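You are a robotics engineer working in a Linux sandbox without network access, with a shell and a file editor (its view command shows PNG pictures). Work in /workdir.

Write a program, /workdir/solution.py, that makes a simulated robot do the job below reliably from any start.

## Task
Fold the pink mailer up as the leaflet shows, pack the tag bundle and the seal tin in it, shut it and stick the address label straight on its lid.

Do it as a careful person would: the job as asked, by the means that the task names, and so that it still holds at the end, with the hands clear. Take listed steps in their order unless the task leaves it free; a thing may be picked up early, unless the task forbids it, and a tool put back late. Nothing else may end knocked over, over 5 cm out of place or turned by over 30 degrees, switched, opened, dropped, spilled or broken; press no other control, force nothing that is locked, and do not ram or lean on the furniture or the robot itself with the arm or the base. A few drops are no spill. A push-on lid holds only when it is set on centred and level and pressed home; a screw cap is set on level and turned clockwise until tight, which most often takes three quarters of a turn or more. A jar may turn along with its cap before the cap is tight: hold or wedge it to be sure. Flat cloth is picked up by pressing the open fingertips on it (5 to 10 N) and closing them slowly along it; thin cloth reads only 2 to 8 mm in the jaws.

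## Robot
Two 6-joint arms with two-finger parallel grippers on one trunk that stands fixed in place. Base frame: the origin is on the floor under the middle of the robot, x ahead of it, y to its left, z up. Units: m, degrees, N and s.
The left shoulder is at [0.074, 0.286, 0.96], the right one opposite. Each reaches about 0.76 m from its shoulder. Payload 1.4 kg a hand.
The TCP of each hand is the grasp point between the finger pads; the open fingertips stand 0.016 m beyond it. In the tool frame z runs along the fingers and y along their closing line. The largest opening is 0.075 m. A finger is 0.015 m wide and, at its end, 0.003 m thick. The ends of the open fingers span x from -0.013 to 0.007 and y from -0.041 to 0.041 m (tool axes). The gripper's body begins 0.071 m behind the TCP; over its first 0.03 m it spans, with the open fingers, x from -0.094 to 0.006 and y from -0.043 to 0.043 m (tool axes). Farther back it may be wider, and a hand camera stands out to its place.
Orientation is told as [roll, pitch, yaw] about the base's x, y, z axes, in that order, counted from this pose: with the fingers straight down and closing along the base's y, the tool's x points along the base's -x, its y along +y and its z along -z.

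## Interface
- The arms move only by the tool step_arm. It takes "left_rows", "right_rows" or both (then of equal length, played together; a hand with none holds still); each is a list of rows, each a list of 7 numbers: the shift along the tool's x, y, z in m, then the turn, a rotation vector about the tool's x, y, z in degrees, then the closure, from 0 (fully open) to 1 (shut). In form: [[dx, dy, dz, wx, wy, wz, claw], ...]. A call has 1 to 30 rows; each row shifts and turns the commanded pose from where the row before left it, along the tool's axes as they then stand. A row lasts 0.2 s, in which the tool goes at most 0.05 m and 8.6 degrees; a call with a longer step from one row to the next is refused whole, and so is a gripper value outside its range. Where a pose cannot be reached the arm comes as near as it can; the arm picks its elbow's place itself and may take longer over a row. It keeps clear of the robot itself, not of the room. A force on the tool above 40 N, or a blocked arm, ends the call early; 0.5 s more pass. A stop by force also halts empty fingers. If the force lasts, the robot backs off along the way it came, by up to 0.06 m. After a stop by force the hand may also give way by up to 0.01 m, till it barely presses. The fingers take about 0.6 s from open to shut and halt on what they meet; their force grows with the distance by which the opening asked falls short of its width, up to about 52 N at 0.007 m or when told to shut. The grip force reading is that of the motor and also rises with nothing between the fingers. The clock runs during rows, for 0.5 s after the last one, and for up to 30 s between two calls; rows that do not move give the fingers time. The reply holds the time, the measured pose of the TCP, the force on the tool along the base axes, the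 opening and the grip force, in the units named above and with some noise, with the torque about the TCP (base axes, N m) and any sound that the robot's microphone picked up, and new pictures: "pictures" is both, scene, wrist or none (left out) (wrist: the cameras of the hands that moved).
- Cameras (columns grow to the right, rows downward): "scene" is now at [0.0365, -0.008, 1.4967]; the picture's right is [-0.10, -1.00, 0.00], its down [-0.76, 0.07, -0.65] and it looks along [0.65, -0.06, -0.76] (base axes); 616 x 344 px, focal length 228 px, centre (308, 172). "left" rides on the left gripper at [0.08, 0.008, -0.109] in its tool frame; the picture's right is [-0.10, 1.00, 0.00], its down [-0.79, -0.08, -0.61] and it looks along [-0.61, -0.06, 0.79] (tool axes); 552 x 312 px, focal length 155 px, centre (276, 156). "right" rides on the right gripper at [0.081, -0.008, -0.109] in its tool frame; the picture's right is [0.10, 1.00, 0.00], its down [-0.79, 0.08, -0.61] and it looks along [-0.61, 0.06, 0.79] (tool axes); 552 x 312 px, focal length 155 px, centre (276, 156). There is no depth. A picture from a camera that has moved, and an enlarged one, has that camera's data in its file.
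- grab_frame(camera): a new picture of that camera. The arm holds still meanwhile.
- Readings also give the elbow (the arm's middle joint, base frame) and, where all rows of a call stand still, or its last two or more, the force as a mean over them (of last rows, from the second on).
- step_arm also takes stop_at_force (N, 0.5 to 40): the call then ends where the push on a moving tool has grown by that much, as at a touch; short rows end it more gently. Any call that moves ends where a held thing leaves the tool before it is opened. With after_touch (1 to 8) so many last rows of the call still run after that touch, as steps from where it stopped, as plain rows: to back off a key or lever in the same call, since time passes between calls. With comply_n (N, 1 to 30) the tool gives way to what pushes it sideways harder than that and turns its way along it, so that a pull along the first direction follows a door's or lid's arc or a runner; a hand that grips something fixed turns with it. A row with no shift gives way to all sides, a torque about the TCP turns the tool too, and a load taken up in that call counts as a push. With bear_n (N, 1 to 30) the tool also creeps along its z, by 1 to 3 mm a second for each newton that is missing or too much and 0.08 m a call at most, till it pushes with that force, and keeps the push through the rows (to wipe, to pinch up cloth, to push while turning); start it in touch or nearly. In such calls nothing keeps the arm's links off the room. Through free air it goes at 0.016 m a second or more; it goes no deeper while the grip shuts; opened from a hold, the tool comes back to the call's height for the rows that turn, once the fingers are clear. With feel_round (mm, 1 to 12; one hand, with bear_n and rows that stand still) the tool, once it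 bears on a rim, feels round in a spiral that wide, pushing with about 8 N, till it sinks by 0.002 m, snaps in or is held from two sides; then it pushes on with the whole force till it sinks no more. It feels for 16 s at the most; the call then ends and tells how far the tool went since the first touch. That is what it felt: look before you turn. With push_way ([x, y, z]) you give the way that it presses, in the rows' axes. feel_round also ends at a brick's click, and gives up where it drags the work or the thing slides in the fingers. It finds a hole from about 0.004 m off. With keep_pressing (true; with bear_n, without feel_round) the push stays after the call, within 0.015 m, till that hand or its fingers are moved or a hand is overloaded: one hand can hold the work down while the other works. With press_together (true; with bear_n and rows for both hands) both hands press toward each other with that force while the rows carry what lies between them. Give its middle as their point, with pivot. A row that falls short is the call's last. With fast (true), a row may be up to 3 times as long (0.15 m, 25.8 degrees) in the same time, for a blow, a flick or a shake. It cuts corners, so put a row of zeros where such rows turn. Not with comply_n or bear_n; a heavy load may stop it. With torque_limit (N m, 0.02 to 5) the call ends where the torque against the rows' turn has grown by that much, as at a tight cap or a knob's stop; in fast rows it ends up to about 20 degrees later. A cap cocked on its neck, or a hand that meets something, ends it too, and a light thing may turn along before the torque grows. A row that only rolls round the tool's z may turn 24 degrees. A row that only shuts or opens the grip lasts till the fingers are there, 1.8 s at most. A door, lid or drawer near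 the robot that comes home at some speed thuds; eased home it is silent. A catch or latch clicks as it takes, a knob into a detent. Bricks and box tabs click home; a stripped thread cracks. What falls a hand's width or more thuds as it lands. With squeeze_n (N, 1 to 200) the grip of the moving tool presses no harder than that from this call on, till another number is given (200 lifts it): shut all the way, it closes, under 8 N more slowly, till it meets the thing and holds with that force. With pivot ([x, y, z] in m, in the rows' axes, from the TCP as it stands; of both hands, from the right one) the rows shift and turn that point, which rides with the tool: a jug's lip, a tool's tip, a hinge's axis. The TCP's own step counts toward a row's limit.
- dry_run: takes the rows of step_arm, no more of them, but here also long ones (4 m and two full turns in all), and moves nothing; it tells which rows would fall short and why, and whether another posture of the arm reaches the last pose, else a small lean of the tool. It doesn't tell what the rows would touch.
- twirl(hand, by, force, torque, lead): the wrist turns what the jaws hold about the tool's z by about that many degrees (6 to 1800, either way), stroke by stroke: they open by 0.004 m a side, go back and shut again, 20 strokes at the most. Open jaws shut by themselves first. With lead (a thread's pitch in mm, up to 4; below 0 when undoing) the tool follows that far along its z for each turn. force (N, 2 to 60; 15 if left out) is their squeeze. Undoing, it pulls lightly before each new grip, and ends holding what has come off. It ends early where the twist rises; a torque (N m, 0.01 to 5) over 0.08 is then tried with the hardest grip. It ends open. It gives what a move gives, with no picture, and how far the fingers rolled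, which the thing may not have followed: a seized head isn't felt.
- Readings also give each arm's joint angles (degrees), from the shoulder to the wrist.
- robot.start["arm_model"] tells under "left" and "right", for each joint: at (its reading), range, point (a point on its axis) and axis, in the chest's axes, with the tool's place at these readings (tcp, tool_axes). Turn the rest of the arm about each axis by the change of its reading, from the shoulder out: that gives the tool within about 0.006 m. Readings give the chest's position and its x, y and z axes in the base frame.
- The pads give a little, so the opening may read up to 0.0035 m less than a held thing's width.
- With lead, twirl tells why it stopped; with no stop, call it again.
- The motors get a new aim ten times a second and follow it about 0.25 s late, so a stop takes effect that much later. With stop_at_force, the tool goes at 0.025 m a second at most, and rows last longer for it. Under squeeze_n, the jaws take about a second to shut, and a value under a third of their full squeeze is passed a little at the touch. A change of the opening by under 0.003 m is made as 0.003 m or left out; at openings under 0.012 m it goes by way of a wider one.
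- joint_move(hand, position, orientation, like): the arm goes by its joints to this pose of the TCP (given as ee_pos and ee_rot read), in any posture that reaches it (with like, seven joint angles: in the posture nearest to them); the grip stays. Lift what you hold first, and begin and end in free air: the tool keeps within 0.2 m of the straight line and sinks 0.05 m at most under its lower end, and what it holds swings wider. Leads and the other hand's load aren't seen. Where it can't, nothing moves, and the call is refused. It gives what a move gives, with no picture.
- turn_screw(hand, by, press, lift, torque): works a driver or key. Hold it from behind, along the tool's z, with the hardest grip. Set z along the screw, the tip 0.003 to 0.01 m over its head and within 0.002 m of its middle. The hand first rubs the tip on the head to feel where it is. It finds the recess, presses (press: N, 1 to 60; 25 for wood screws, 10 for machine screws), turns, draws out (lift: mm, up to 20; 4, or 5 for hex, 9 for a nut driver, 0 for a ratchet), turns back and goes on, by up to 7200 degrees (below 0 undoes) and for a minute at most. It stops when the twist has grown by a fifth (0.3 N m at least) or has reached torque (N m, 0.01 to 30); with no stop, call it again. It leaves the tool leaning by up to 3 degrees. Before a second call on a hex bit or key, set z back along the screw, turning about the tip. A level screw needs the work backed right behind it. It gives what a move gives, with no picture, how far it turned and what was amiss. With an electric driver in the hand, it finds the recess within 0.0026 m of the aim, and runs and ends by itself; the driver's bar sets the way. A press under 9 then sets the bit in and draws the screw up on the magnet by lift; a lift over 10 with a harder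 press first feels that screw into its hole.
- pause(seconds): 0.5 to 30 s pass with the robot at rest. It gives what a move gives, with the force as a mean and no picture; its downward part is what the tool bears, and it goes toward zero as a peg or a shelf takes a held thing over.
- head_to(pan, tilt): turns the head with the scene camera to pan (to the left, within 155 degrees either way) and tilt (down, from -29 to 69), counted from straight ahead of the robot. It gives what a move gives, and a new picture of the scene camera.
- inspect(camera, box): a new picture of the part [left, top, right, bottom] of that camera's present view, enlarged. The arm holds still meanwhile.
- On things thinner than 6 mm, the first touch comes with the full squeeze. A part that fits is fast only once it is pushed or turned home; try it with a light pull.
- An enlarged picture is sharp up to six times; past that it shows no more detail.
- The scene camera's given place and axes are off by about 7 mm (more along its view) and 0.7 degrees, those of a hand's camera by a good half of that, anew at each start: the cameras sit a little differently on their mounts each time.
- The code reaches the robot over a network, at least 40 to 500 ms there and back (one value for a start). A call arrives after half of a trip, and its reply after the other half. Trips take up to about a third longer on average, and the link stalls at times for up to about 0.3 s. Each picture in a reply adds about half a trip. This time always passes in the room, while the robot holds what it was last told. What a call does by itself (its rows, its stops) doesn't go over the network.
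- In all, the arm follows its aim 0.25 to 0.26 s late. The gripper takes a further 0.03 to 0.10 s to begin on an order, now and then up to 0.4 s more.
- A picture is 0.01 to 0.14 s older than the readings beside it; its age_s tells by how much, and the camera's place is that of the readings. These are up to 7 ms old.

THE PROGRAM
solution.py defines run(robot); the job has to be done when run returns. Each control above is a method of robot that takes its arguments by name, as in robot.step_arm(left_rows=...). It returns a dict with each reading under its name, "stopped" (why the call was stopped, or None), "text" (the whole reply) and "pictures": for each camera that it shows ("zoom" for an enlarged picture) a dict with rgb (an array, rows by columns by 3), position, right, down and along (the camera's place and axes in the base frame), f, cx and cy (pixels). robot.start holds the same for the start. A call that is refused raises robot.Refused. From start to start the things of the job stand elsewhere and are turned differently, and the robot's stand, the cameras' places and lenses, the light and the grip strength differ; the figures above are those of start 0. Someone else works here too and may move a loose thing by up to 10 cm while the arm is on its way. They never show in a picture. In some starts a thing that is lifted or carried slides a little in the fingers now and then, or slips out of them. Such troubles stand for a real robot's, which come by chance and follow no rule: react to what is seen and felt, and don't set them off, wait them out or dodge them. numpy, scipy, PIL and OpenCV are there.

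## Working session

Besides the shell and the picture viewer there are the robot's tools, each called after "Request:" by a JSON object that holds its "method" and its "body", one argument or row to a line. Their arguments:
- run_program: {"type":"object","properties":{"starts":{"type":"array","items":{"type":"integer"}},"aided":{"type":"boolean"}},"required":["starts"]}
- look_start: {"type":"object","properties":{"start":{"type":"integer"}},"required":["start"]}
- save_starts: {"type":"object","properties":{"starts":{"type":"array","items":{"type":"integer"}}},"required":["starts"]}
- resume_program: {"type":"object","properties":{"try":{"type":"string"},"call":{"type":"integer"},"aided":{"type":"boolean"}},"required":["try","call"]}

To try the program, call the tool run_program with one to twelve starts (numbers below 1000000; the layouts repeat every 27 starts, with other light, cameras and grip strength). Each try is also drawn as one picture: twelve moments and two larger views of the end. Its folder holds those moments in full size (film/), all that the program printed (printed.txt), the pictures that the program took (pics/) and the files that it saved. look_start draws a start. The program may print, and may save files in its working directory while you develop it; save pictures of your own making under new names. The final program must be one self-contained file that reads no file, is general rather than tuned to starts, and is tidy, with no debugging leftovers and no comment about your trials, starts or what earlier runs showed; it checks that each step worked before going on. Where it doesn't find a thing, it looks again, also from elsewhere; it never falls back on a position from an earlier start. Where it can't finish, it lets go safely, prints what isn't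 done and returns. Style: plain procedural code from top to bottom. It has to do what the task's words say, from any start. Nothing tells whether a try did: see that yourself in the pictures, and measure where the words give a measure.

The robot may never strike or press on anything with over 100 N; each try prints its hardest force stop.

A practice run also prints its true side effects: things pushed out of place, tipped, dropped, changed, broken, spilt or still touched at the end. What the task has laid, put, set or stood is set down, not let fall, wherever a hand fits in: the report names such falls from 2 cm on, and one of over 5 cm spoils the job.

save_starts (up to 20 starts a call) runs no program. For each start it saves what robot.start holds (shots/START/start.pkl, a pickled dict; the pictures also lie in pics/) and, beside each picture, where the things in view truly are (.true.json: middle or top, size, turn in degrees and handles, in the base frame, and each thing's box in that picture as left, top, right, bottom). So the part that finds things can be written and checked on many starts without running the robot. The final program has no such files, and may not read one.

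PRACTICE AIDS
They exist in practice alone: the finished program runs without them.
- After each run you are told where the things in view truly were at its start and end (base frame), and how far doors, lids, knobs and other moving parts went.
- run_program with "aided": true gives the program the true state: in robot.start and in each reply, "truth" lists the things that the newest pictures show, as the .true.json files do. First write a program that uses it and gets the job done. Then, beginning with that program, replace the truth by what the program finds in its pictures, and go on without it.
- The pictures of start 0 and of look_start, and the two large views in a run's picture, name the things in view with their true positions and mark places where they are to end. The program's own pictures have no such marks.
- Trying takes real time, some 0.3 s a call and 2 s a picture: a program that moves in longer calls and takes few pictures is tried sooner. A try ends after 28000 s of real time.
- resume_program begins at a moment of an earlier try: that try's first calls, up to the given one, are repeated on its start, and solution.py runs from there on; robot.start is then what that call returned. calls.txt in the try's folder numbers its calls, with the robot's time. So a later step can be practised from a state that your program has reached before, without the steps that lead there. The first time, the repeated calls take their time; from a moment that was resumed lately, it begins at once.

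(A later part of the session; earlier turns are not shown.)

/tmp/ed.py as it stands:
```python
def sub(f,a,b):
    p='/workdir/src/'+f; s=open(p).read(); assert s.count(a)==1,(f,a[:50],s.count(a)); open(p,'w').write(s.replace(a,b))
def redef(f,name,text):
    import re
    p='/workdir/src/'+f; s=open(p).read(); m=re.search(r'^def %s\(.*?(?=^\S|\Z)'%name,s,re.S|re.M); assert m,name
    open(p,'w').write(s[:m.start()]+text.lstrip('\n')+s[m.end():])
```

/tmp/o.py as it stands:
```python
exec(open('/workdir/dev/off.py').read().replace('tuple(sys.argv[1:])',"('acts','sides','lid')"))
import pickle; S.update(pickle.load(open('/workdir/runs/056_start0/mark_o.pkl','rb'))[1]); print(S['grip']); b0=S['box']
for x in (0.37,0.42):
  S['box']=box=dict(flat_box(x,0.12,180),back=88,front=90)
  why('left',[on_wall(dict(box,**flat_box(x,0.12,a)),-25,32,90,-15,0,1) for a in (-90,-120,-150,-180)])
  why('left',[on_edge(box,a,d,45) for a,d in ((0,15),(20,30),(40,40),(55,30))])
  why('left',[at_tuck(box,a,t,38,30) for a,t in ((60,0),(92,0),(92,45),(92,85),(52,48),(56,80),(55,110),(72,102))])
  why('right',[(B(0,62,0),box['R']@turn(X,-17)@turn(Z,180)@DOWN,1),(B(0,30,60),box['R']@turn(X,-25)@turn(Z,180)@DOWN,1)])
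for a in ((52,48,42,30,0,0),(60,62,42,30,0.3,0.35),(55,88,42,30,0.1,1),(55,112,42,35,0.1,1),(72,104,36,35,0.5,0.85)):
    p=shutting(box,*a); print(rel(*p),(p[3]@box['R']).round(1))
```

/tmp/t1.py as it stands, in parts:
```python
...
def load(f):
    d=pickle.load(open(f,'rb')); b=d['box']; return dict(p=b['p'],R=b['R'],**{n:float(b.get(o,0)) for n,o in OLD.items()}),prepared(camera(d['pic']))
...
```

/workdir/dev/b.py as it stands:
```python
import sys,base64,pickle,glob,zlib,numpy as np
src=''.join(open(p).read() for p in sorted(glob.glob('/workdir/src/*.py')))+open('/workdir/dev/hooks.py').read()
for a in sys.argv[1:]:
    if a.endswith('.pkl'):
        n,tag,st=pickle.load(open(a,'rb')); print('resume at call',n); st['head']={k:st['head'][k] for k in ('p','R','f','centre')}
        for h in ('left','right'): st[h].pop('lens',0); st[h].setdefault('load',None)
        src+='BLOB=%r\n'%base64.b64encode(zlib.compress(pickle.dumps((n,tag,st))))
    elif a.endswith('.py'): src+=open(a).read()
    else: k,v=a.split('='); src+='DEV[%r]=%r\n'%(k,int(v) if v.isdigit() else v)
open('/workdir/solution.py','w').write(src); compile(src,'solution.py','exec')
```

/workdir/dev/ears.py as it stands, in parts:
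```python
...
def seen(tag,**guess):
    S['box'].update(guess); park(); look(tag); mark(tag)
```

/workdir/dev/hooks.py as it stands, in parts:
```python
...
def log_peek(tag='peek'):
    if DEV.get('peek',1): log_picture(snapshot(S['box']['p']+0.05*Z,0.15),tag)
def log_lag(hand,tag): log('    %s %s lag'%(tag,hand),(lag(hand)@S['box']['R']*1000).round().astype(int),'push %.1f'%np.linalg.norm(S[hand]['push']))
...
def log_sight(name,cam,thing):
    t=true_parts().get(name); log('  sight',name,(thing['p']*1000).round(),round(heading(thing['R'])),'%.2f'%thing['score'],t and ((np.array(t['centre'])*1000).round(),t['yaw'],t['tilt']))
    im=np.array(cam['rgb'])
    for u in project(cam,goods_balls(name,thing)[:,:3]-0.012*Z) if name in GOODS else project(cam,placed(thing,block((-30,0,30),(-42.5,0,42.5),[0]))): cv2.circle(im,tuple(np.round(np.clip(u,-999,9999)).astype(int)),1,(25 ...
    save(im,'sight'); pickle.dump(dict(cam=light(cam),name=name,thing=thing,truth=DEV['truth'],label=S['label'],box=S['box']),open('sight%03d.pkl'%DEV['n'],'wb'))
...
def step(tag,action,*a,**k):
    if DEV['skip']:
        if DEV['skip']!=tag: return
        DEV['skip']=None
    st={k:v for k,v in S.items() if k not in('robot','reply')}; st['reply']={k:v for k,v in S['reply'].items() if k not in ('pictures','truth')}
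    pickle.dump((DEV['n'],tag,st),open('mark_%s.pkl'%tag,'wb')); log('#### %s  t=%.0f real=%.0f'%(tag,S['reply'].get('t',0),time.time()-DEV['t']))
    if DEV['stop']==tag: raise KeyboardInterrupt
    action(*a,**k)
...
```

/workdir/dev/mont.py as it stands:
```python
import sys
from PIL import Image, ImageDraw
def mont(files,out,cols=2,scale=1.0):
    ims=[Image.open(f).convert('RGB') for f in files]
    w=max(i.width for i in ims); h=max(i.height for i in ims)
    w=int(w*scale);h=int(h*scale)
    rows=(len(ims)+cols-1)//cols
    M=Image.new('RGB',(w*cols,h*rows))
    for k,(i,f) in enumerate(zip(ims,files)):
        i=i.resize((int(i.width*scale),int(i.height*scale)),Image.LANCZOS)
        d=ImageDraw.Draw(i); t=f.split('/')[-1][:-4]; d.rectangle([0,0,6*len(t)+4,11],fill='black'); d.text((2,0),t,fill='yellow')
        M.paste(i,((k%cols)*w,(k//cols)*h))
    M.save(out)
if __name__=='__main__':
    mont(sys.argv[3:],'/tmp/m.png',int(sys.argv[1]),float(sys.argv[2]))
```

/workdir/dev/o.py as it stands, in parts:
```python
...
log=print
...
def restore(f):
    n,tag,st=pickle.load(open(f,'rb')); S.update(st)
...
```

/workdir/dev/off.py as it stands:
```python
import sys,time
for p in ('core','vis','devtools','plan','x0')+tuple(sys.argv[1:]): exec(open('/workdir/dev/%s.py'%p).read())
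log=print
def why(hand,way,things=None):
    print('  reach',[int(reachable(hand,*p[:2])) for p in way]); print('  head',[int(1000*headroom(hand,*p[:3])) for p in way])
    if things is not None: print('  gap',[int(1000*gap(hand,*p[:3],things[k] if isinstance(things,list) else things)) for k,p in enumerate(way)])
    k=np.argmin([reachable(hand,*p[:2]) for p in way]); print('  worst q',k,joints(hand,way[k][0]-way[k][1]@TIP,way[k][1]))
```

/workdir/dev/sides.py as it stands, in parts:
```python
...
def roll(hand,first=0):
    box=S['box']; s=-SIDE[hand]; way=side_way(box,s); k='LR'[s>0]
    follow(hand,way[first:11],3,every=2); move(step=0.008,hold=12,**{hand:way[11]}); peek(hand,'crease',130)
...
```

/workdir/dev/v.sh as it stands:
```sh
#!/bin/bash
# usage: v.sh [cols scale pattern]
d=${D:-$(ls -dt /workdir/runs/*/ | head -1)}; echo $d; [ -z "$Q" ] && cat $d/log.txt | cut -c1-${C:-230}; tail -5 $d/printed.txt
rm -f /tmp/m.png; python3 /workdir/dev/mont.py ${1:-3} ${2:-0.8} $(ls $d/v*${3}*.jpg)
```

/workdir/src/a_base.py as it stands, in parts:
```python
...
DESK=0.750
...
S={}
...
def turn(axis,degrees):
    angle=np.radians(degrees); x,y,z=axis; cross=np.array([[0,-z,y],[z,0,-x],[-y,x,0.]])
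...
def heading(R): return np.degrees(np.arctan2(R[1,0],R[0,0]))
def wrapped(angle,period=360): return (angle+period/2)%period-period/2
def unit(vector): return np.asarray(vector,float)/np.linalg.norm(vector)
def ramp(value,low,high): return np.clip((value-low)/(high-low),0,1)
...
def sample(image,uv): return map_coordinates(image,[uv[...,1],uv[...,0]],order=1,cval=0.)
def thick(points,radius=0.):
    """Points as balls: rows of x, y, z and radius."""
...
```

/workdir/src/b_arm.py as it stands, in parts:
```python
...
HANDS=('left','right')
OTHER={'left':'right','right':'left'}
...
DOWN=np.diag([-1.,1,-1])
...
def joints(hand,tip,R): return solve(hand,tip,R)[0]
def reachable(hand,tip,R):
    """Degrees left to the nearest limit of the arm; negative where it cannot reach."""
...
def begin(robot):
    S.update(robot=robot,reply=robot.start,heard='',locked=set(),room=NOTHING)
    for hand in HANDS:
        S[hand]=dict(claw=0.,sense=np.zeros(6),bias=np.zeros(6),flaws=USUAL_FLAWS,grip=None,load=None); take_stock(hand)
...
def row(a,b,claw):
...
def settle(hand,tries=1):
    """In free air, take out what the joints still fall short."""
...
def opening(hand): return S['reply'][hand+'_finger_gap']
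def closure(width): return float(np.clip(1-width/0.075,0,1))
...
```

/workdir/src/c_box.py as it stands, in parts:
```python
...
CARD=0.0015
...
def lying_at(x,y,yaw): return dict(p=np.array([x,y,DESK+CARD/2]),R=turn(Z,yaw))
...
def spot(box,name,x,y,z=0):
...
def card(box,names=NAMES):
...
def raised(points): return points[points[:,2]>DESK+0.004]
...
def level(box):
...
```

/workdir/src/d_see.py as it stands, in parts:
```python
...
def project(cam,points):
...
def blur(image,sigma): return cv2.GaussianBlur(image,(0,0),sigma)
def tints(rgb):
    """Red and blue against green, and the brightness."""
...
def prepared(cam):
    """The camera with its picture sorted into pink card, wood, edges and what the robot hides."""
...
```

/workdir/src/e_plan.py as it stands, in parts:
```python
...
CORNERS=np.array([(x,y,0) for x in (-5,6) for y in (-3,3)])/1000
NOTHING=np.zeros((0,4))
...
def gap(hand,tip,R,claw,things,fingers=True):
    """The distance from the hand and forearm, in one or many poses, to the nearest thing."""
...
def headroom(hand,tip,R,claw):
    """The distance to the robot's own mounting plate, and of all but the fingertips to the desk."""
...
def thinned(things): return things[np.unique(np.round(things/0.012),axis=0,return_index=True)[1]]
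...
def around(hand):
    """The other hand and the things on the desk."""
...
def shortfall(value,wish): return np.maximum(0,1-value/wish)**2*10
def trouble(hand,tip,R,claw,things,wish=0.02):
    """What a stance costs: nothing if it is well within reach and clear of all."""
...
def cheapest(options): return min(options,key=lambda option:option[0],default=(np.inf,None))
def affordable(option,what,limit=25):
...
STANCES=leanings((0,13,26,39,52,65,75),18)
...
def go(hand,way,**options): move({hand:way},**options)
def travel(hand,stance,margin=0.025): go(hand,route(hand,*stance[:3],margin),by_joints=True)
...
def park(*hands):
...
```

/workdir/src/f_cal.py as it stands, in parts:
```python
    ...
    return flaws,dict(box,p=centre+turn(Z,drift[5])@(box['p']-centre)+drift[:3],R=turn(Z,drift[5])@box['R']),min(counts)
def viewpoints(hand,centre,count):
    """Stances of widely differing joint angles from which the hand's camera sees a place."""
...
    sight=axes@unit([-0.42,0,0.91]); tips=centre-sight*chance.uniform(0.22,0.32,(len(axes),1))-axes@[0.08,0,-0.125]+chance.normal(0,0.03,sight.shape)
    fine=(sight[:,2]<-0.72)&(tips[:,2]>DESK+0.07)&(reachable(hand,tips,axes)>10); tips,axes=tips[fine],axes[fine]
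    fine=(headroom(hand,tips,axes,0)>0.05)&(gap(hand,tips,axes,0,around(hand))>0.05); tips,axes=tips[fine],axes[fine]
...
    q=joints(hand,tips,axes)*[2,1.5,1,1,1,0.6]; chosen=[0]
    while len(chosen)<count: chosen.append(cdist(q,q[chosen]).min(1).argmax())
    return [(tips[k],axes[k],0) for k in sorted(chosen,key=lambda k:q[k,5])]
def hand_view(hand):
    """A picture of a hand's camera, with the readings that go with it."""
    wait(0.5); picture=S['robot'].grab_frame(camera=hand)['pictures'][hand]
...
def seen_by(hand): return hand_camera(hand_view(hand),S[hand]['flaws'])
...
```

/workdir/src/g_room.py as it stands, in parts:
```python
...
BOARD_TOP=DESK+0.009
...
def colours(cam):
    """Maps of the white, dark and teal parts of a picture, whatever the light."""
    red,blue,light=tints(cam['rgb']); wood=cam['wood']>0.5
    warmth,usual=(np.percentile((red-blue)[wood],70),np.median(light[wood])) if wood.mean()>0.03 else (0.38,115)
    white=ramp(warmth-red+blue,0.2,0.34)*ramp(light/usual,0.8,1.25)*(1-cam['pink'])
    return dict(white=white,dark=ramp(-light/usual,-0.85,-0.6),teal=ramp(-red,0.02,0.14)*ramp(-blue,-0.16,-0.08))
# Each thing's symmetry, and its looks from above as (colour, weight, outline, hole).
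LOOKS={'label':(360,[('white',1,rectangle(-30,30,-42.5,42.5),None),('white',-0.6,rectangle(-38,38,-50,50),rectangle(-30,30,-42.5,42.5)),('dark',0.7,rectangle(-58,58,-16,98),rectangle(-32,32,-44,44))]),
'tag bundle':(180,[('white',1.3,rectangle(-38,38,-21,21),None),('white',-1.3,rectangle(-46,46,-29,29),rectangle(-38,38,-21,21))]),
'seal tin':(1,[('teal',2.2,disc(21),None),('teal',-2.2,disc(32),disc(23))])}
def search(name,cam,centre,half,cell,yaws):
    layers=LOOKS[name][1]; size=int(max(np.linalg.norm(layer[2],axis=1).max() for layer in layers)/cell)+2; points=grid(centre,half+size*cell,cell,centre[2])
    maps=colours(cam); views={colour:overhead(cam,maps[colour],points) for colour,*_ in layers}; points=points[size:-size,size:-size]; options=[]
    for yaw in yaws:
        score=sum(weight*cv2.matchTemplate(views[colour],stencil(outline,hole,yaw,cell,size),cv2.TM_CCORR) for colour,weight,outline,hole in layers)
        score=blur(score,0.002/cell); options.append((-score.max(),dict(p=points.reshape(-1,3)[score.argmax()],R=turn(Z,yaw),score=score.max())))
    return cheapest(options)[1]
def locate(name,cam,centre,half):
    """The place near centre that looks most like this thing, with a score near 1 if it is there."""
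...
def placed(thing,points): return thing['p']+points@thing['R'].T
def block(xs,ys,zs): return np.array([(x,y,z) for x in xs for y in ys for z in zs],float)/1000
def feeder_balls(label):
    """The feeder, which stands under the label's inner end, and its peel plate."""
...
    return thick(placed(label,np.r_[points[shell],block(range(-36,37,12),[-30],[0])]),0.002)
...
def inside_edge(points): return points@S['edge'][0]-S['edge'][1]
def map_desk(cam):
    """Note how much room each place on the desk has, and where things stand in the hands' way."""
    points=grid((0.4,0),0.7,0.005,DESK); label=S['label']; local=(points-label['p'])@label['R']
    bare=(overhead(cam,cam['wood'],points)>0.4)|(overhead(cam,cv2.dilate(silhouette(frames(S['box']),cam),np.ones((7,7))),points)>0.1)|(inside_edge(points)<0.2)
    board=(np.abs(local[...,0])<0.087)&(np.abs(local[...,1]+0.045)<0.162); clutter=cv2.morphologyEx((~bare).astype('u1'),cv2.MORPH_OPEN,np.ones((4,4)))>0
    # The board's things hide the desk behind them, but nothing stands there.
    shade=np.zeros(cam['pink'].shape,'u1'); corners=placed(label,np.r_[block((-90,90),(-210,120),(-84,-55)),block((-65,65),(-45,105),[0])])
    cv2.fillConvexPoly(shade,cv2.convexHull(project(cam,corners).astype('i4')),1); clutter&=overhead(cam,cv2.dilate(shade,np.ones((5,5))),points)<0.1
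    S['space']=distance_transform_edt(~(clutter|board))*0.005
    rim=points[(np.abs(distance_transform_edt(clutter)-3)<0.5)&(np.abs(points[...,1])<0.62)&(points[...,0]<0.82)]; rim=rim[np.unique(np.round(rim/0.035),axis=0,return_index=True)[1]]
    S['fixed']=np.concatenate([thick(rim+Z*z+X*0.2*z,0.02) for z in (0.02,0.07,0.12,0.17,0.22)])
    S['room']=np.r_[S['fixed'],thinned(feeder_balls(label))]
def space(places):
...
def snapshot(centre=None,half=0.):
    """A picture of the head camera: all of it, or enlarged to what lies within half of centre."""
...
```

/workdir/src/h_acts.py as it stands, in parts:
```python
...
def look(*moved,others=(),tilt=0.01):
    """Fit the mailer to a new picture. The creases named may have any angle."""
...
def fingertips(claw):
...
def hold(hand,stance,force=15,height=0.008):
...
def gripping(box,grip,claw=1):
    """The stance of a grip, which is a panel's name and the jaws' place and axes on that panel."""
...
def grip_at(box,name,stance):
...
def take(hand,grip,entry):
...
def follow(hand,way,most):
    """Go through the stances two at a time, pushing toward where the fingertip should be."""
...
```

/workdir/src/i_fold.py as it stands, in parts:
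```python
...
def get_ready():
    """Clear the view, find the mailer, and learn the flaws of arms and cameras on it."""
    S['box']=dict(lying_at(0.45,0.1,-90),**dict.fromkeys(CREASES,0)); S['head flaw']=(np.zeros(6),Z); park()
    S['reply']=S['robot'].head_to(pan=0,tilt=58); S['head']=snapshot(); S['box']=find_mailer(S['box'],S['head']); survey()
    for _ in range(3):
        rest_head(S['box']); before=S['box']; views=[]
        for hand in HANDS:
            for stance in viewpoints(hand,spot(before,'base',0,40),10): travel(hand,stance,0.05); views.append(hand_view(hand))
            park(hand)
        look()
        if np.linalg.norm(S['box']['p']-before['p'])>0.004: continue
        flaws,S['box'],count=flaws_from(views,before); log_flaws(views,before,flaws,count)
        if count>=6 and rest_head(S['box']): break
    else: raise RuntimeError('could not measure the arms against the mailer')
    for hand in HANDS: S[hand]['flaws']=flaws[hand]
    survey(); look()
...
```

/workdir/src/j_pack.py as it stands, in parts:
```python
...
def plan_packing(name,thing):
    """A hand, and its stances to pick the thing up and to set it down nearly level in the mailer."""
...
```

```bash
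cd /workdir; C=170 dev/v.sh 4 0.66 | grep -v '^  \+[~^F]\| == \|peek\|held thing'
```

```text
/workdir/runs/076_start0/
[320] #### sright  t=723 real=0
[320] close the right side cost 0.8
[320] hold the mailer cost 2.1
[324] grip left base [-0.083 -0.015  0.032] opening 0.0059
[336]   look (382 150 -90 t0) 0.75 T(379 146 751 -90 t0)  RFE 84/93 RBE 83/91 RW 41 LG 9/46
[357]   SOUND heard: click, click
[358] heard heard: click, click
[367]   look (383 148 -90 t0) 0.80 T(380 144 751 -91 t0)  LG 9
[367] #### tag  t=816 real=228
[368]   sight tag bundle [342. 229. 760.] 114 0.04 (array([ 436., -348.,  768.]), -18.0, 0)
[369]   sight seal tin [ 423. -413.  776.] 0 1.88 (array([ 412., -421.,  767.]), -18.0, 0)
[370]   sight tag bundle [ 444. -341.  768.] 163 0.84 (array([ 436., -348.,  768.]), -18.0, 0)
[370] pack the tag bundle cost 4.5
[375]   sight tag bundle [ 450. -348.  768.] 164 0.82 (array([ 436., -348.,  768.]), -18.0, 0)
[375] pack the tag bundle cost 4.9
[380]   sight tag bundle [ 440. -347.  768.] 164 0.84 (array([ 436., -348.,  768.]), -18.0, 0)
[380] pack the tag bundle cost 5.1
[384]   sight tag bundle [ 450. -349.  768.] 164 0.84 (array([ 436., -348.,  768.]), -18.0, 0)
[387]     pick right lag [0 1 1] push 0.0
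[388] load tag bundle 0.0425
[389] load tag bundle 0.0425
[390]   look (383 148 -90 t0) 0.81 T(380 144 751 -91 t0)  LG 9
[395] load tag bundle 0.0414
[397]     place right lag [ 0  1 -5] push 2.0
[403]   look (383 148 -90 t0) 0.79 T(380 144 751 -91 t0)  LG 9
[404]   sight tag bundle [382. 182. 760.] 6 0.34 (array([374., 177., 761.]), 7.0, 0)
[404] FAILED  f in globals(): globals()[f]()
    for name in GOODS: step(name[:3],insist,'pack the '+name,lambda:is_packed(name),pack,name)
    action(*a,**k)
    _insist(what,done,action,*a,**k)
    if not done(): raise RuntimeError('could not '+what)
RuntimeError: could not pack the tag bundle
```

```bash
cd /workdir; d=runs/076_start0; python3 dev/mont.py 4 0.7 $(ls $d/v*.jpg | tail -12)
```

```text
(no output)
```

View /tmp/m.png

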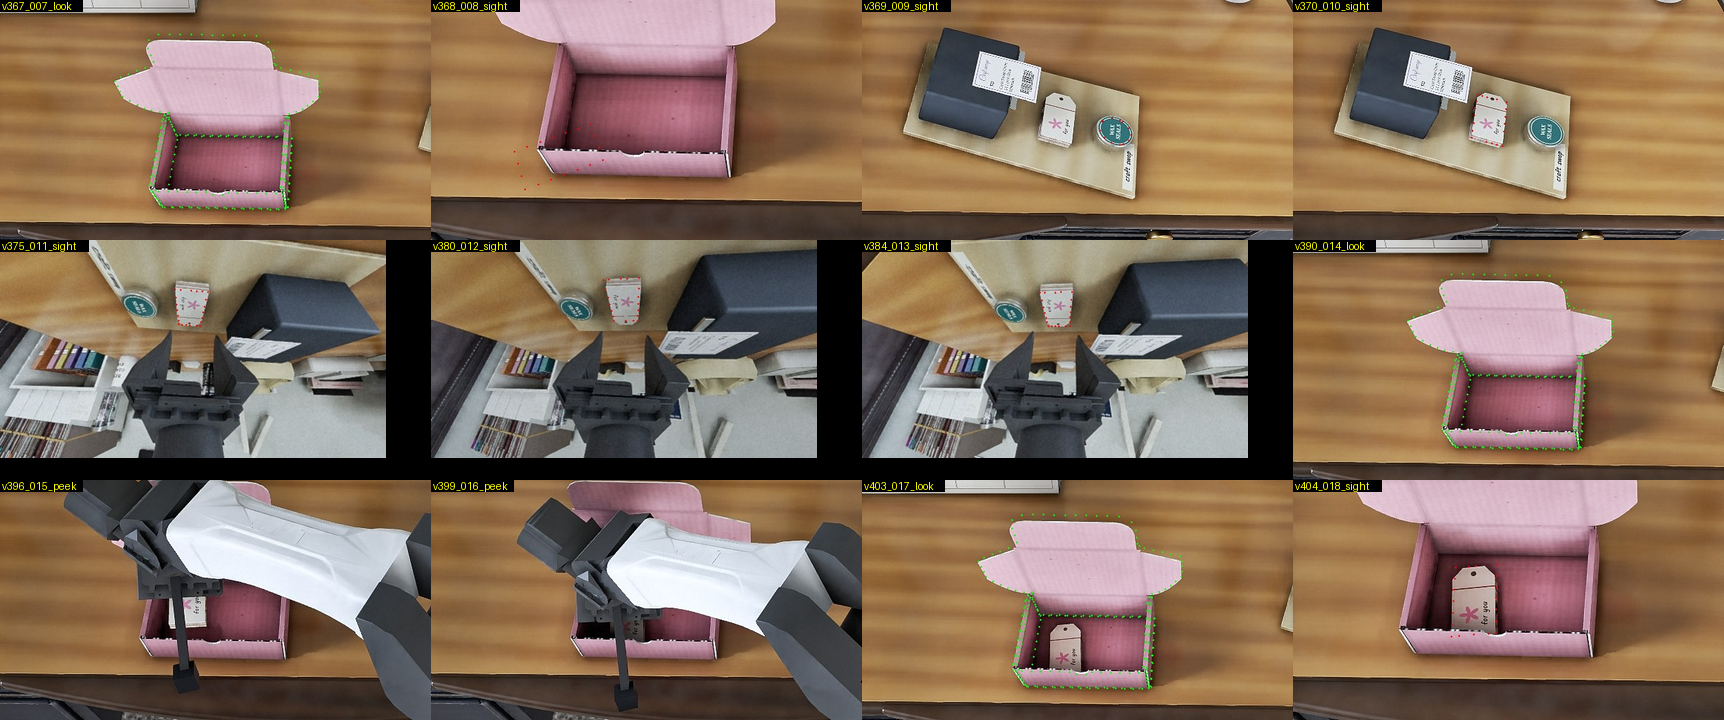

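```bash
cd /workdir; cat > /tmp/a.py <<'E'
exec(open('/workdir/dev/o.py').read())
restore('runs/076_start0/mark_tag.pkl'); LAY=pickle.load(open('/tmp/lay.pkl','rb')); L,F,_=LAY[0]
print('label est',S['label']['p'],heading(S['label']['R']),'true',L)
S['seal tin']=dict(p=np.array([0.423,-0.413,BOARD_TOP]),R=np.eye(3)); th=dict(p=np.array([0.440,-0.347,BOARD_TOP]),R=turn(Z,164))
h,pick,pl=plan_packing('tag bundle',th); lab=thick(L+block(range(-30,31,5),(-42,-37,-32),[0])@F.T)
print([round(1000*gap(h,pick[0]+[0.01,-0.002,z],pick[1],pick[2],lab)) for z in (0,0.02,0.04,0.06)],pick[1].round(2))
for n in (375,380,384):
    d=pickle.load(open('runs/076_start0/sight%d.pkl'%n,'rb')); cam=prepared(d['cam']); f=locate('label',cam,S['label']['p'],0.03); print(f['p'],heading(f['R']),f['score'])
d=pickle.load(open('runs/076_start0/sight404.pkl','rb')); cam=prepared(d['cam']); r,b,l=tints(cam['rgb'])
for x,y,z in ((-33,-10,17),(-33,10,17),(-45,20,17),(30,0,0),(30,30,0),(0,56,30),(0,56,100),(0,-56,30),(-79,0,30),(120,0,0)):
    u=project(cam,spot(d['box'],'base',x,y,z)); print((x,y,z),[round(float(sample(blur(a,2),u[None])[0]),2) for a in (r,b,l)])
E
python3 /tmp/a.py
```

```text
label est [ 0.472 -0.253  0.834] -16.999999999999993 true [ 0.464 -0.262  0.834]
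pack the tag bundle cost 5.1
[-10, -5, 1, 6] [[-0.83  0.28  0.48]
 [ 0.24  0.96 -0.14]
 [-0.5   0.   -0.87]]
[ 0.46  -0.265  0.834] -18.499999999999993 1.1985501
[ 0.462 -0.265  0.834] -14.500000000000005 1.2314824
[ 0.46  -0.266  0.834] -14.500000000000005 1.232363
(-33, -10, 17) [0.06, -0.03, 167.07]
(-33, 10, 17) [0.1, -0.02, 152.18]
(-45, 20, 17) [0.06, -0.02, 168.21]
(30, 0, 0) [0.21, 0.07, 147.2]
(30, 30, 0) [0.23, 0.07, 134.05]
(0, 56, 30) [0.13, 0.05, 166.31]
(0, 56, 100) [0.08, 0.04, 201.45]
(0, -56, 30) [0.13, 0.05, 166.38]
(-79, 0, 30) [0.29, 0.07, 80.01]
(120, 0, 0) [0.2, -0.17, 85.98]
```

```bash
cd /workdir; cat > /tmp/e.py <<'E'
exec(open('/workdir/dev/ed.py').read())
redef('g_room.py','feeder_balls','''
def place_feeder(label):
    """Note the feeder, which stands under the label's inner end, and the label's sticky free end."""
    sides=np.linspace(-60,60,9); points=block(sides,sides+41,(0,-20,-40,-60)); shell=(np.abs(points[:,:2]-[0,0.041]).max(1)>0.059)|(points[:,2]==0)
    end=np.r_[block(range(-36,37,12),[-26],[0]),block(range(-30,31,10),[-42],[0])]
    S['label']=label; S['feeder']=thick(placed(label,points[shell]),0.002); S['room']=np.r_[S['fixed'],S['feeder'],thick(placed(label,end),0.003)]
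''')
sub('g_room.py',"    S['room']=np.r_[S['fixed'],thinned(feeder_balls(label))]","    place_feeder(label)")
sub('g_room.py',"return dict(white=white,","pale=ramp(-red-blue,-0.14,-0.09)*ramp(red,-0.06,0)*(1-cam['wood'])*ramp(light/usual,0.4,0.7)\n    return dict(white=white,pale=pale,")
sub('g_room.py',"Maps of the white, dark and teal","Maps of the white, pale, dark and teal")
sub('g_room.py',"def search(","LOOKS['packed tag bundle']=(180,[('pale',*layer[1:]) for layer in LOOKS['tag bundle'][1]])\ndef search(")
redef('f_cal.py','viewpoints','''
def viewpoints(hand,centre,count):
    """Stances of widely differing joint angles from which the hand's camera looks down on a place."""
    chance=np.random.default_rng(0); axes=STANCES[chance.integers(len(STANCES),size=6000)]
    sight=axes@unit([-0.42,0,0.91]); tips=centre-sight*chance.uniform(0.22,0.32,(len(axes),1))-axes@[0.08,0,-0.125]+chance.normal(0,0.03,sight.shape)
    fine=(sight[:,2]<-0.72)&(tips[:,2]>DESK+0.07)&(reachable(hand,tips,axes)>10); tips,axes=tips[fine],axes[fine]
    fine=(headroom(hand,tips,axes,0)>0.05)&(gap(hand,tips,axes,0,thinned(np.r_[around(hand),raised(card(S['box']))]))>0.05); tips,axes=tips[fine],axes[fine]
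    if len(tips)<count: raise RuntimeError('the %s hand cannot look from there'%hand)
    rays=centre-tips-axes@[0.08,0,-0.125]; q=joints(hand,tips,axes)*[2,1.5,1,1,1,0.6]; chosen=[np.argmin(rays[:,2]/np.linalg.norm(rays,axis=1)+np.abs(q[:,5])/1000)]
    while len(chosen)<count: chosen.append(cdist(q,q[chosen]).min(1).argmax())
    return [(tips[k],axes[k],0) for k in chosen]
''')
sub('i_fold.py',"for stance in viewpoints(hand,spot(before,'base',0,40),10):","for stance in sorted(viewpoints(hand,spot(before,'base',0,40),10),key=lambda stance:joints(hand,*stance[:2])[5]):")
E
python3 /tmp/e.py; cat > src/j_pack.py <<'E'
#= Packing
# Each of the goods: its width and length, the height of what is seen of it, and its x in the mailer.
GOODS={'tag bundle':(0.042,0.076,0.009,-33),'seal tin':(0.05,0.05,0.017,31)}
def is_inside(point): return (np.abs((point-S['box']['p'])@S['box']['R'])[:2]<[0.075,0.05]).all()
def ground(point):
    """The height of the board, the mailer's base or the desk at a place."""
    x,y,_=(point-S['label']['p'])@S['label']['R']
    return BOARD_TOP if abs(x)<0.088 and abs(y+0.045)<0.165 else DESK+CARD*is_inside(point)
def sight(name,cam,centre,half):
    """Find one of the goods in a picture, from which the label is blacked out."""
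    rgb=np.array(cam['rgb']); corners=placed(S['label'],block((-33,33),(-45,45),[0])); looks='packed '+name if is_inside(centre) and 'tag' in name else name
    if ((corners-cam['p'])@cam['R'][:,2]).min()>0.03: cv2.fillConvexPoly(rgb,cv2.convexHull(project(cam,corners).astype('i4')),0)
    for reach in (half,0.02):
        thing=locate(looks,dict(cam,rgb=rgb),np.r_[centre[:2],ground(centre)+GOODS[name][2]],reach); centre=thing['p']
    log_sight(name,cam,thing)
    return dict(thing,p=np.r_[centre[:2],ground(centre)])
def note_label(cam,half):
    label=locate('label',cam,S['label']['p'],half); log_sight('address label',cam,label)
    if label['score']>1: place_feeder(label)
    return label['score']>1
def overlook(wanted):
    """Look down on the board from the right hand, until the wanted thing has been seen."""
    note_label(snapshot(S['label']['p'],0.16),0.11); board=placed(S['label'],np.array([0,-0.06,-0.05]))
    for stance in viewpoints('right',board,3):
        travel('right',stance,0.04); cam=seen_by('right'); seen={'label':note_label(cam,0.03)}
        for name in GOODS:
            if name in S['packed']: continue
            thing=sight(name,cam,board,0.2); seen[name]=thing['score']>0.6
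            if seen[name]: S['goods'][name]=thing
        if seen['label'] and seen[wanted]: return True
def seek(name):
    if overlook(name): return
    park(); thing=S['goods'][name]=sight(name,snapshot(),np.array([0.48,-0.1,DESK]),0.3)
    if thing['score']<0.6: raise RuntimeError('cannot find the '+name)
def goods_balls(name,thing):
    outline=np.pad(LOOKS[name][1][0][2],((0,0),(0,1)))
    return thinned(thick(placed(thing,np.linspace(outline,np.roll(outline,1,0),7).reshape(-1,3))+0.012*Z,0.003))
def besides(name): return np.concatenate([goods_balls(*good) for good in S['goods'].items() if good[0]!=name]+[raised(card(S['box'])),S['room']])
def graspings(hand,name,thing,claw,shift):
    """Stances that take a thing by its width, this far along its length, and what they cost."""
    oblong=LOOKS[name][0]>1; yaws=[a+b for a in (0,180) for b in range(-16,17,8)] if oblong else range(0,360,15)
    choices=np.array([(yaw,slope,lean) for yaw in yaws for slope in (-10,-5,0,5,10) for lean in np.arange(-52.5,53,7.5)])
    axes=thing['R']@Rotation.from_euler('ZXY',choices,degrees=True).as_matrix()@DOWN; along=thing['R'][:,0]*np.sign(np.cos(np.radians(choices[:,:1])))
    tips=thing['p']+shift*along+0.003*axes[:,:,2]*[1,1,0]+(0.0015-(fingertips(claw)@axes[:,2].T).min(0))[:,None]*Z
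    cost=(choices[:,1]/6)**2+(choices[:,2]/60)**2+oblong*(wrapped(choices[:,0],180)/15)**2+shortfall(-axes[:,2]@unit([-0.5,0,0.87]),0.7)
    fine=reachable(hand,tips,axes)>1; tips,axes,cost=tips[fine],axes[fine],cost[fine]; things=thinned(besides(name)); things=things[np.linalg.norm(things[:,:3]-thing['p'],axis=1)<0.35]
    if fine.any(): cost+=np.max([trouble(hand,tips+up*Z,axes,claw,things,0.013) for up in (0,0.03,0.08)],0)
    return tips,axes,cost
def plan_packing(name,places):
    """For the thing at each of these places: the hand and stances that pack it, nearly level."""
    width,length,_,x=GOODS[name]; box=S['box']; options=[[] for _ in places]; claw=closure(width+0.016); goal=dict(p=spot(box,'base',x,-2,0.75),R=box['R']@turn(Z,90))
    for hand,shift in [(hand,shift) for hand in HANDS for shift in ((-0.016,0,0.016) if length>width else (0,))]:
        ends=graspings(hand,name,goal,closure(width+0.007),shift)
        for thing,found in zip(places,options):
            picks=graspings(hand,name,thing,claw,shift); slant=cdist(picks[1][:,2],ends[1][:,2]); cost=2*picks[2][:,None]+ends[2]+(slant*length/0.01)**2+abs(shift)*60
            if not cost.size: continue
            i,j=np.unravel_index(cost.argmin(),cost.shape); placing=ends[0][j]+slant[i,j]*(length/2+abs(shift))*Z,ends[1][j]
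            found.append((cost[i,j],(hand,(picks[0][i],picks[1][i],claw),grip_at(box,'base',placing))))
    return [cheapest(found) for found in options]
def plan_slide(name):
    """The hand and stances that drag the thing by its top to where it is easier to take."""
    thing=S['goods'][name]; things=thinned(besides(name)); low=things[things[:,2]<BOARD_TOP+0.03]; places=[]; options=[]; label=S['label']; x,y,_=(thing['p']-label['p'])@label['R']
    for across,along in [(side*across,along) for side in (-1,1) for across,along in ((0.06,0),(0.06,-0.03),(0.135,0),(0.135,0.05),(0.135,0.1))]:
        end=placed(label,np.array([across,y+along,0])); end[2]=ground(end); corner=placed(label,np.array([across,min(y,y+along),0]))*[1,1,0]+thing['p']*Z
        path=np.r_[np.linspace(thing['p'],corner,4),np.linspace(corner,end,3)[1:]]; swept=np.concatenate([goods_balls(name,dict(thing,p=p)) for p in path[1:]])
        if cdist(swept[:,:3],low[:,:3]).min()>0.018 and inside_edge(end)>0.07: places.append(dict(thing,p=end,path=path))
    axes=STANCES[STANCES[:,2,2]<-0.55]; lowest=(CORNERS@axes[:,2].T).min(0)[:,None]*Z
    for place,(later,_) in zip(places,plan_packing(name,places)):
        for hand in HANDS:
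            tips=place['path'][:,None]+0.017*Z-lowest; fine=(reachable(hand,tips,axes)>1).all(0)
            if not fine.any(): continue
            cost=np.max([trouble(hand,row[fine],axes[fine],1,things,0.016) for row in (*tips,tips[0]+0.04*Z)],0)+1+axes[fine,2,2]; k=cost.argmin()
            options.append((2*cost[k]+later+30*np.linalg.norm(place['p']-thing['p']),(hand,[(tip,axes[fine][k],1) for tip in tips[:,fine][:,k]])))
    return cheapest(options)
def lifted_by(stance,height,claw=None): return stance[0]+height*Z,stance[1],claw or stance[2]
def hover_over(hand,name,stance):
    """Bring the hand over a thing; how far that lies from where it was taken to be, if near."""
    park(OTHER[hand]); travel(hand,lifted_by(stance,0.055)); settle(hand,2); cam=seen_by(hand)
    before=S['goods'][name]; thing=sight(name,cam,before['p'],0.12); off=thing['p']-before['p']
    if thing['score']<0.5: raise RuntimeError('lost sight of the '+name)
    S['goods'][name]=thing
    if np.linalg.norm(off)<0.015 and abs(wrapped(heading(thing['R'])-heading(before['R']),180))<10: return off
def slide(name,hand,way):
    park(OTHER[hand]); hold(hand,way[0],4,0.012); follow(hand,[(*stance,-4*Z) for stance in way[1:]+way[-1:]*3],4); log_lag(hand,'slide'); log_peek()
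    go(hand,[lifted_by(way[-1],height) for height in (0.005,0.06)])
def check_load(hand,name):
    log('load',name,opening(hand))
    if not -0.012<opening(hand)-GOODS[name][0]<0.008: raise RuntimeError('the %s is not in the jaws'%name)
def pack(name):
    seek(name)
    for _ in range(5):
        plan=plan_packing(name,[S['goods'][name]])[0]; other=plan_slide(name) if plan[0]>15 else (np.inf,None); log('direct %.1f slide %.1f'%(plan[0],other[0]))
        if other[0]+3<plan[0]: slide(name,*affordable(other,'slide the '+name,60)); seek(name); continue
        hand,(tip,R,claw),placing=affordable(plan,'pack the '+name,40); off=hover_over(hand,name,(tip,R,claw))
        if off is not None: break
    else: raise RuntimeError('the %s could not be lined up'%name)
    picking=(tip+R[:,1]*(off@R[:,1])+off*0,R,claw); ajar=closure(GOODS[name][0]+0.007)
    go(hand,lifted_by(picking,0.025)); settle(hand); go(hand,picking,step=0.008,hold=1); log_lag(hand,'pick')
    S[hand]['load']=picking; go(hand,(None,None,1),hold=8,squeeze_n=25); check_load(hand,name); log_peek()
    go(hand,lifted_by(picking,0.08,1),step=0.015); check_load(hand,name); look()
    placing=gripping(S['box'],placing); travel(hand,lifted_by(placing,0.09),0.05); go(hand,lifted_by(placing,0.07)); settle(hand,2); check_load(hand,name)
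    go(hand,[placing,(*placing,-2*Z)],step=0.01,hold=1); log_lag(hand,'place'); go(hand,(None,None,ajar),hold=3); S[hand]['load']=None
    go(hand,lifted_by(placing,0.08,ajar),step=0.015,squeeze_n=200)
def is_packed(name):
    box=S['box']; thing=sight(name,snapshot(box['p'],0.12),box['p'],0.06)
    if thing['score']>0.55 and is_inside(thing['p']): S['goods'][name]=thing; S['packed'].add(name)
    return name in S['packed']
def pack_up():
    for name in GOODS: step(name[:3],insist,'pack the '+name,lambda:is_packed(name),pack,name)
E
sed -i "s/locked=set(),/locked=set(),packed=set(),goods={},/" src/b_arm.py
sed -i "s/picking=(tip+R\[:,1\]\*(off@R\[:,1\])+off\*0,R,claw)/picking=(tip+R[:,1]*(off@R[:,1])*[1,1,0],R,claw)/" src/j_pack.py
python3 - <<'E'
s=open('/workdir/dev/b.py').read()
s=s.replace("        for h in ('left','right'):","        st['packed']=set(st['packed']); st.setdefault('goods',{})\n        for h in ('left','right'):")
open('/workdir/dev/b.py','w').write(s)
E
cat > /tmp/a.py <<'E'
exec(open('/workdir/dev/o.py').read())
restore('runs/076_start0/mark_tag.pkl'); S['box'].update(lying_at(0.385,0.15,-90)); S['fixed']=NOTHING
LAY=pickle.load(open('/tmp/lay.pkl','rb')); log=lambda *a:print(a[1][5:],end=' ')
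for k,(L,F,yaw) in LAY.items():
    place_feeder(dict(p=L,R=F)); print('\n',k,end=': '); S['goods']={}
    for n,o in (('tag bundle',-0.09),('seal tin',-0.167)): S['goods'][n]=dict(p=np.r_[(L+F[:,1]*o)[:2],BOARD_TOP],R=F)
    for n in GOODS:
        t=time.time(); c,pl=plan_packing(n,[S['goods'][n]])[0]; print('%.1f'%c,end=' ')
        if pl: h,pick,pl=pl; print(h[0],'lean %d'%np.degrees(np.arccos(-pick[1][2,2])),'gap %d'%(1000*min(gap(h,pick[0]+z*Z,*pick[1:],S['room']) for z in (0,0.02,0.04))),'slant %d'%np.degrees(np.linalg.norm(pick[1][2]-pl[2][2])),end=' ')
        if c>15:
            c,pl=plan_slide(n); print('SLIDE %.1f'%c,pl and (pl[0][0],((pl[1][-1][0]-pl[1][0][0])@F*1000).round()),end=' ')
        print('%.1fs'%(time.time()-t),end=' | ')
        S['goods'][n]=dict(p=spot(S['box'],'base',GOODS[n][3],0,1),R=S['box']['R']@turn(Z,90))
E
python3 /tmp/a.py
```

```text
 0: 14.8 r lean 31 gap 8 slant 0 0.3s | 8.0 r lean 22 gap 60 slant 8 0.6s | 
 1: 14.8 r lean 31 gap 8 slant 0 0.3s | 8.0 r lean 22 gap 60 slant 8 0.5s | 
 2: 22.8 r lean 30 gap 1 slant 0 SLIDE 10.3 ('r', array([-135.,   -0.,   -9.])) 3.3s | 9.1 r lean 29 gap 27 slant 4 0.5s | 
 3: 19.1 r lean 31 gap 8 slant 14 SLIDE 10.3 ('r', array([-135.,   -0.,   -9.])) 2.4s | 6.8 l lean 22 gap 61 slant 4 0.5s | 
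 4: 57.9 r lean 38 gap -1 slant 8 SLIDE 11.0 ('r', array([-135.,   50.,   -9.])) 1.5s | 33.3 r lean 45 gap 14 slant 15 SLIDE 13.6 ('r', array([-135.,  100.,   -9.])) 1.3s | 
 5: 14.8 r lean 31 gap 8 slant 0 0.2s | 8.0 r lean 22 gap 60 slant 8 0.4s | 
 6: 21.8 r lean 38 gap 8 slant 7 SLIDE 10.5 ('r', array([-135.,   -0.,   -9.])) 1.3s | 12.3 r lean 37 gap 20 slant 8 0.5s | 
 7: 19.1 r lean 31 gap 8 slant 14 SLIDE 10.3 ('r', array([135.,  -0.,  -9.])) 2.7s | 8.0 r lean 22 gap 44 slant 8 0.5s | 
 8: 19.1 r lean 31 gap 8 slant 14 SLIDE 9.5 ('r', array([135.,  -0.,  -9.])) 2.8s | 8.0 r lean 22 gap 44 slant 8 0.5s | 
 9: 14.8 r lean 31 gap 8 slant 0 0.2s | 8.0 r lean 22 gap 60 slant 8 0.5s | 
 10: 17.0 l lean 38 gap 8 slant 8 SLIDE 10.3 ('r', array([135.,   0.,  -9.])) 3.9s | 6.8 l lean 22 gap 44 slant 4 0.7s | 
 11: 40.6 r lean 45 gap 7 slant 21 SLIDE 10.7 ('r', array([135.,   0.,  -9.])) 0.9s | 46.2 r lean 53 gap 32 slant 15 SLIDE 13.1 ('r', array([135.,  50.,  -9.])) 1.0s | 
 12: 14.8 r lean 31 gap 8 slant 0 0.3s | 8.0 r lean 22 gap 60 slant 8 0.5s | 
 13: 14.8 r lean 31 gap 8 slant 0 0.2s | 8.0 r lean 22 gap 60 slant 8 0.4s | 
 14: 14.8 r lean 31 gap 8 slant 0 0.5s | 8.0 r lean 22 gap 60 slant 8 0.5s | 
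 15: 14.8 r lean 31 gap 8 slant 0 0.3s | 8.0 r lean 22 gap 60 slant 8 0.5s | 
 16: 19.1 r lean 31 gap 8 slant 14 SLIDE 10.0 ('r', array([135.,  -0.,  -9.])) 2.9s | 8.0 r lean 22 gap 58 slant 8 0.4s | 
 17: 14.8 r lean 31 gap 8 slant 0 0.2s | 8.0 r lean 22 gap 60 slant 8 0.4s | 
 18: 14.8 r lean 31 gap 8 slant 0 0.2s | 8.0 r lean 22 gap 60 slant 8 0.4s | 
 19: 14.8 r lean 31 gap 8 slant 0 0.3s | 8.0 r lean 22 gap 60 slant 8 0.5s | 
 20: 14.8 r lean 31 gap 8 slant 0 0.3s | 8.0 r lean 22 gap 60 slant 8 0.4s | 
 21: 126.7 l lean 53 gap -13 slant 14 SLIDE 64.8 ('r', array([135.,  50.,  -9.])) 1.5s | 169.3 r lean 53 gap -15 slant 15 SLIDE 36.1 ('r', array([-135.,   50.,   -9.])) 1.2s | 
 22: 18.1 r lean 38 gap 8 slant 7 SLIDE 10.5 ('r', array([-135.,   -0.,   -9.])) 1.3s | 12.3 r lean 37 gap 43 slant 8 0.5s | 
 23: 37.6 r lean 37 gap 3 slant 8 SLIDE 10.1 ('r', array([135., 100.,  -9.])) 2.7s | 12.3 r lean 37 gap 20 slant 8 0.3s | 
 24: 41.0 r lean 45 gap 1 slant 17 SLIDE 10.7 ('r', array([135.,  -0.,  -9.])) 1.1s | 45.3 r lean 45 gap 26 slant 15 SLIDE 13.1 ('r', array([135.,  50.,  -9.])) 1.2s | 
 25: 19.1 r lean 31 gap 8 slant 14 SLIDE 10.4 ('r', array([-135.,    0.,   -9.])) 2.8s | 8.0 r lean 22 gap 61 slant 8 0.5s | 
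 26: 92.3 r lean 38 gap -11 slant 16 SLIDE 26.0 ('r', array([-135.,  100.,   -9.])) 1.5s | 46.2 r lean 53 gap 13 slant 15 SLIDE 15.9 ('r', array([-135.,  100.,   -9.])) 1.1s | 
```

```bash
cd /workdir; sed -i 's/if plan\[0\]>15 else/if plan[0]>13 else/' src/j_pack.py; python3 dev/b.py runs/076_start0/mark_tag.pkl
```

```text
resume at call 367
```

Request:
{"method": "resume_program", "body": {
  "try": "076_start0",
  "call": 367,
  "aided": true
}}

```text
start 0: the program ran to its end; ended at 941 s after 73 calls; force stops 0; side effects: none; picture: runs/077_start0/film.png
truly, at the start (base frame, m): pink mailer middle [0.428, 0.124, 0.751], turned -103.0 degrees; tag bundle middle [0.436, -0.348, 0.768], turned -18.0 degrees; pink mailer inside top [0.432, 0.123, 0.752], turned -103.0 degrees; seal tin middle [0.412, -0.421, 0.767], turned -18.0 degrees; address label middle [0.464, -0.262, 0.834], turned -18.0 degrees; pink mailer right front ear middle [0.322, 0.038, 0.751], turned to -0.0 degrees (shut 90.0, open 0.0); pink mailer front wall middle [0.345, 0.143, 0.751], turned to 0.0 degrees (shut 90.0, open 0.0); pink mailer right outer wall middle [0.401, 0.012, 0.751], turned to -0.0 degrees (shut 90.0, open 0.0); pink mailer right wall top middle [0.394, -0.019, 0.751], turned to 0.0 degrees (shut 90.0, open 0.0); pink mailer right inner wall middle [0.387, -0.049, 0.751], turned to 0.0 degrees (shut 90.0, open 0.0); pink mailer right back ear middle [0.484, -0.001, 0.751], turned to 0.0 degrees (shut 90.0, open 0.0); pink mailer left front ear middle [0.371, 0.248, 0.751], turned to -0.0 degrees (shut 90.0, open 0.0); pink mailer back wall middle [0.511, 0.104, 0.751], turned to -0.0 degrees (shut 90.0, open 0.0); pink mailer left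 outer wall middle [0.454, 0.236, 0.751], turned to -0.0 degrees (shut 90.0, open 0.0); pink mailer left wall top middle [0.461, 0.266, 0.751], turned to 0.0 degrees (shut 90.0, open 0.0); label feeder middle [0.476, -0.223, 0.796], turned -18.0 degrees
truly, at the end (base frame, m): pink mailer middle [0.38, 0.144, 0.751], turned -91.0 degrees; tag bundle middle [0.379, 0.175, 0.761], turned 5.0 degrees; pink mailer inside top [0.384, 0.144, 0.752], turned -91.0 degrees; seal tin middle [0.376, 0.11, 0.76], turned 88.0 degrees; address label middle [0.464, -0.262, 0.834], turned -18.0 degrees; pink mailer left lid wing middle [0.434, 0.242, 0.865], turned to 9.1 degrees (shut 90.0, open 0.0); pink mailer left wall top middle [0.381, 0.227, 0.809], turned to 90.7 degrees (shut 90.0, open 0.0); pink mailer left outer wall middle [0.381, 0.23, 0.78], turned to 89.6 degrees (shut 90.0, open 0.0); pink mailer left inner wall middle [0.381, 0.225, 0.78], turned to 89.7 degrees (shut 90.0, open 0.0); swap goods board middle [0.45, -0.305, 0.754], turned -18.0 degrees; pink mailer tuck flap middle [0.435, 0.143, 0.945], turned to -0.8 degrees (shut 90.0, open 0.0); pink mailer lid middle [0.436, 0.143, 0.864], turned to 2.1 degrees (shut 90.0, open 0.0); label feeder middle [0.476, -0.223, 0.796], turned -18.0 degrees; pink mailer front wall middle [0.323, 0.144, 0.78], turned to 89.2 degrees (shut 90.0, open 0.0); pink mailer back wall middle [0.436, 0.143, 0.78], turned to 88.8 degrees (shut 90.0, open 0.0)
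truly, parts that move: pink mailer right front ear turns from 90 (shut) to 0 (open) degrees: -0 at the start, -0 to 90.1 on the way, 89.5 at the end; pink mailer front wall turns from 90 (shut) to 0 (open) degrees: 0 at the start, 0 to 89.2 on the way, 89.2 at the end; pink mailer right outer wall turns from 90 (shut) to 0 (open) degrees: -0 at the start, -0 to 90.5 on the way, 89.6 at the end; pink mailer right wall top turns from 90 (shut) to 0 (open) degrees: 0 at the start, -0.1 to 103.9 on the way, 88.5 at the end; pink mailer right inner wall turns from 90 (shut) to 0 (open) degrees: 0 at the start, 0 to 95.3 on the way, 91.9 at the end; pink mailer right back ear turns from 90 (shut) to 0 (open) degrees: 0 at the start, 0 to 90.1 on the way, 89.5 at the end; pink mailer left front ear turns from 90 (shut) to 0 (open) degrees: -0 at the start, -0 to -0 on the way, -0 at the end; pink mailer back wall turns from 90 (shut) to 0 (open) degrees: -0 at the start, -0 to 88.9 on the way, 88.8 at the end
```

```bash
cd /workdir; C=170 dev/v.sh 5 0.55 | grep -v '^  \+[~^F]\| == \|peek\|held thing'
```

```text
/workdir/runs/077_start0/
[367] #### tag  t=816 real=217
[368]   sight tag bundle [330.  99. 759.] 92 0.11 (array([ 436., -348.,  768.]), -18.0, 0)
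[369]   sight address label [ 472. -253.  834.] -17 1.51 (array([ 464., -262.,  834.]), -18.0, 0)
[372]   sight address label [ 470. -261.  834.] -17 1.30 (array([ 464., -262.,  834.]), -18.0, 0)
[372]   sight tag bundle [ 443. -346.  768.] 164 0.90 (array([ 436., -348.,  768.]), -18.0, 0)
[372]   sight seal tin [ 421. -417.  776.] 0 1.76 (array([ 412., -421.,  767.]), -18.0, 0)
[372] direct 15.3 slide 8.4
[372] slide the tag bundle cost 8.4
[377]     hold right lag [-3 -2  1] push 4.0
[381]     slide right lag [0 1 1] push 3.3
[384]   sight address label [ 472. -252.  834.] -17 1.48 (array([ 464., -262.,  834.]), -18.0, 0)
[387]   sight address label [ 469. -261.  834.] -17 1.33 (array([ 464., -262.,  834.]), -18.0, 0)
[387]   sight tag bundle [ 388. -330.  768.] 163 0.93 (array([ 381., -331.,  768.]), -19.0, 0)
[387]   sight seal tin [ 421. -417.  776.] 0 1.71 (array([ 412., -421.,  767.]), -18.0, 0)
[387] direct 7.7 slide inf
[387] pack the tag bundle cost 7.7
[392]   sight tag bundle [ 386. -326.  768.] 163 0.82 (array([ 381., -331.,  768.]), -19.0, 0)
[395]     pick right lag [2 1 1] push 0.0
[396] load tag bundle 0.0422
[398] load tag bundle 0.0422
[399]   look (383 148 -90 t0) 0.82 T(380 144 751 -91 t0)  LG 9
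[404] load tag bundle 0.0422
[405]     place right lag [-1  2  1] push 2.0
[410]   look (383 148 -90 t0) 0.80 T(380 144 751 -91 t0)  LG 9
[411]   sight tag bundle [386. 181. 760.] 4 0.94 (array([379., 175., 761.]), 5.0, 0)
[411] #### sea  t=891 real=308
[412]   sight seal tin [286.  51. 767.] 0 0.00 (array([ 412., -421.,  767.]), -18.0, 0)
[413]   sight address label [ 472. -253.  834.] -17 1.49 (array([ 464., -262.,  834.]), -18.0, 0)
[416]   sight address label [ 470. -261.  834.] -17 1.32 (array([ 464., -262.,  834.]), -18.0, 0)
[416]   sight seal tin [ 420. -417.  776.] 0 1.66 (array([ 412., -421.,  767.]), -18.0, 0)
[416] direct 6.6 slide inf
[416] pack the seal tin cost 6.6
[421]   sight seal tin [ 420. -419.  776.] 0 1.78 (array([ 412., -421.,  767.]), -18.0, 0)
[424]     pick right lag [-1  0  0] push 0.0
[425] load seal tin 0.0488
[427] load seal tin 0.0488
[428]   look (383 148 -90 t0) 0.81 T(380 144 751 -91 t0)  LG 9
[433] load seal tin 0.0488
[434]     place right lag [-2  3  2] push 2.0
[439]   look (383 148 -90 t0) 0.79 T(380 144 751 -91 t0)  LG 9
[440]   sight seal tin [380. 116. 768.] 0 1.59 (array([376., 110., 760.]), 88.0, 0)
[440] FINISHED real=373
```

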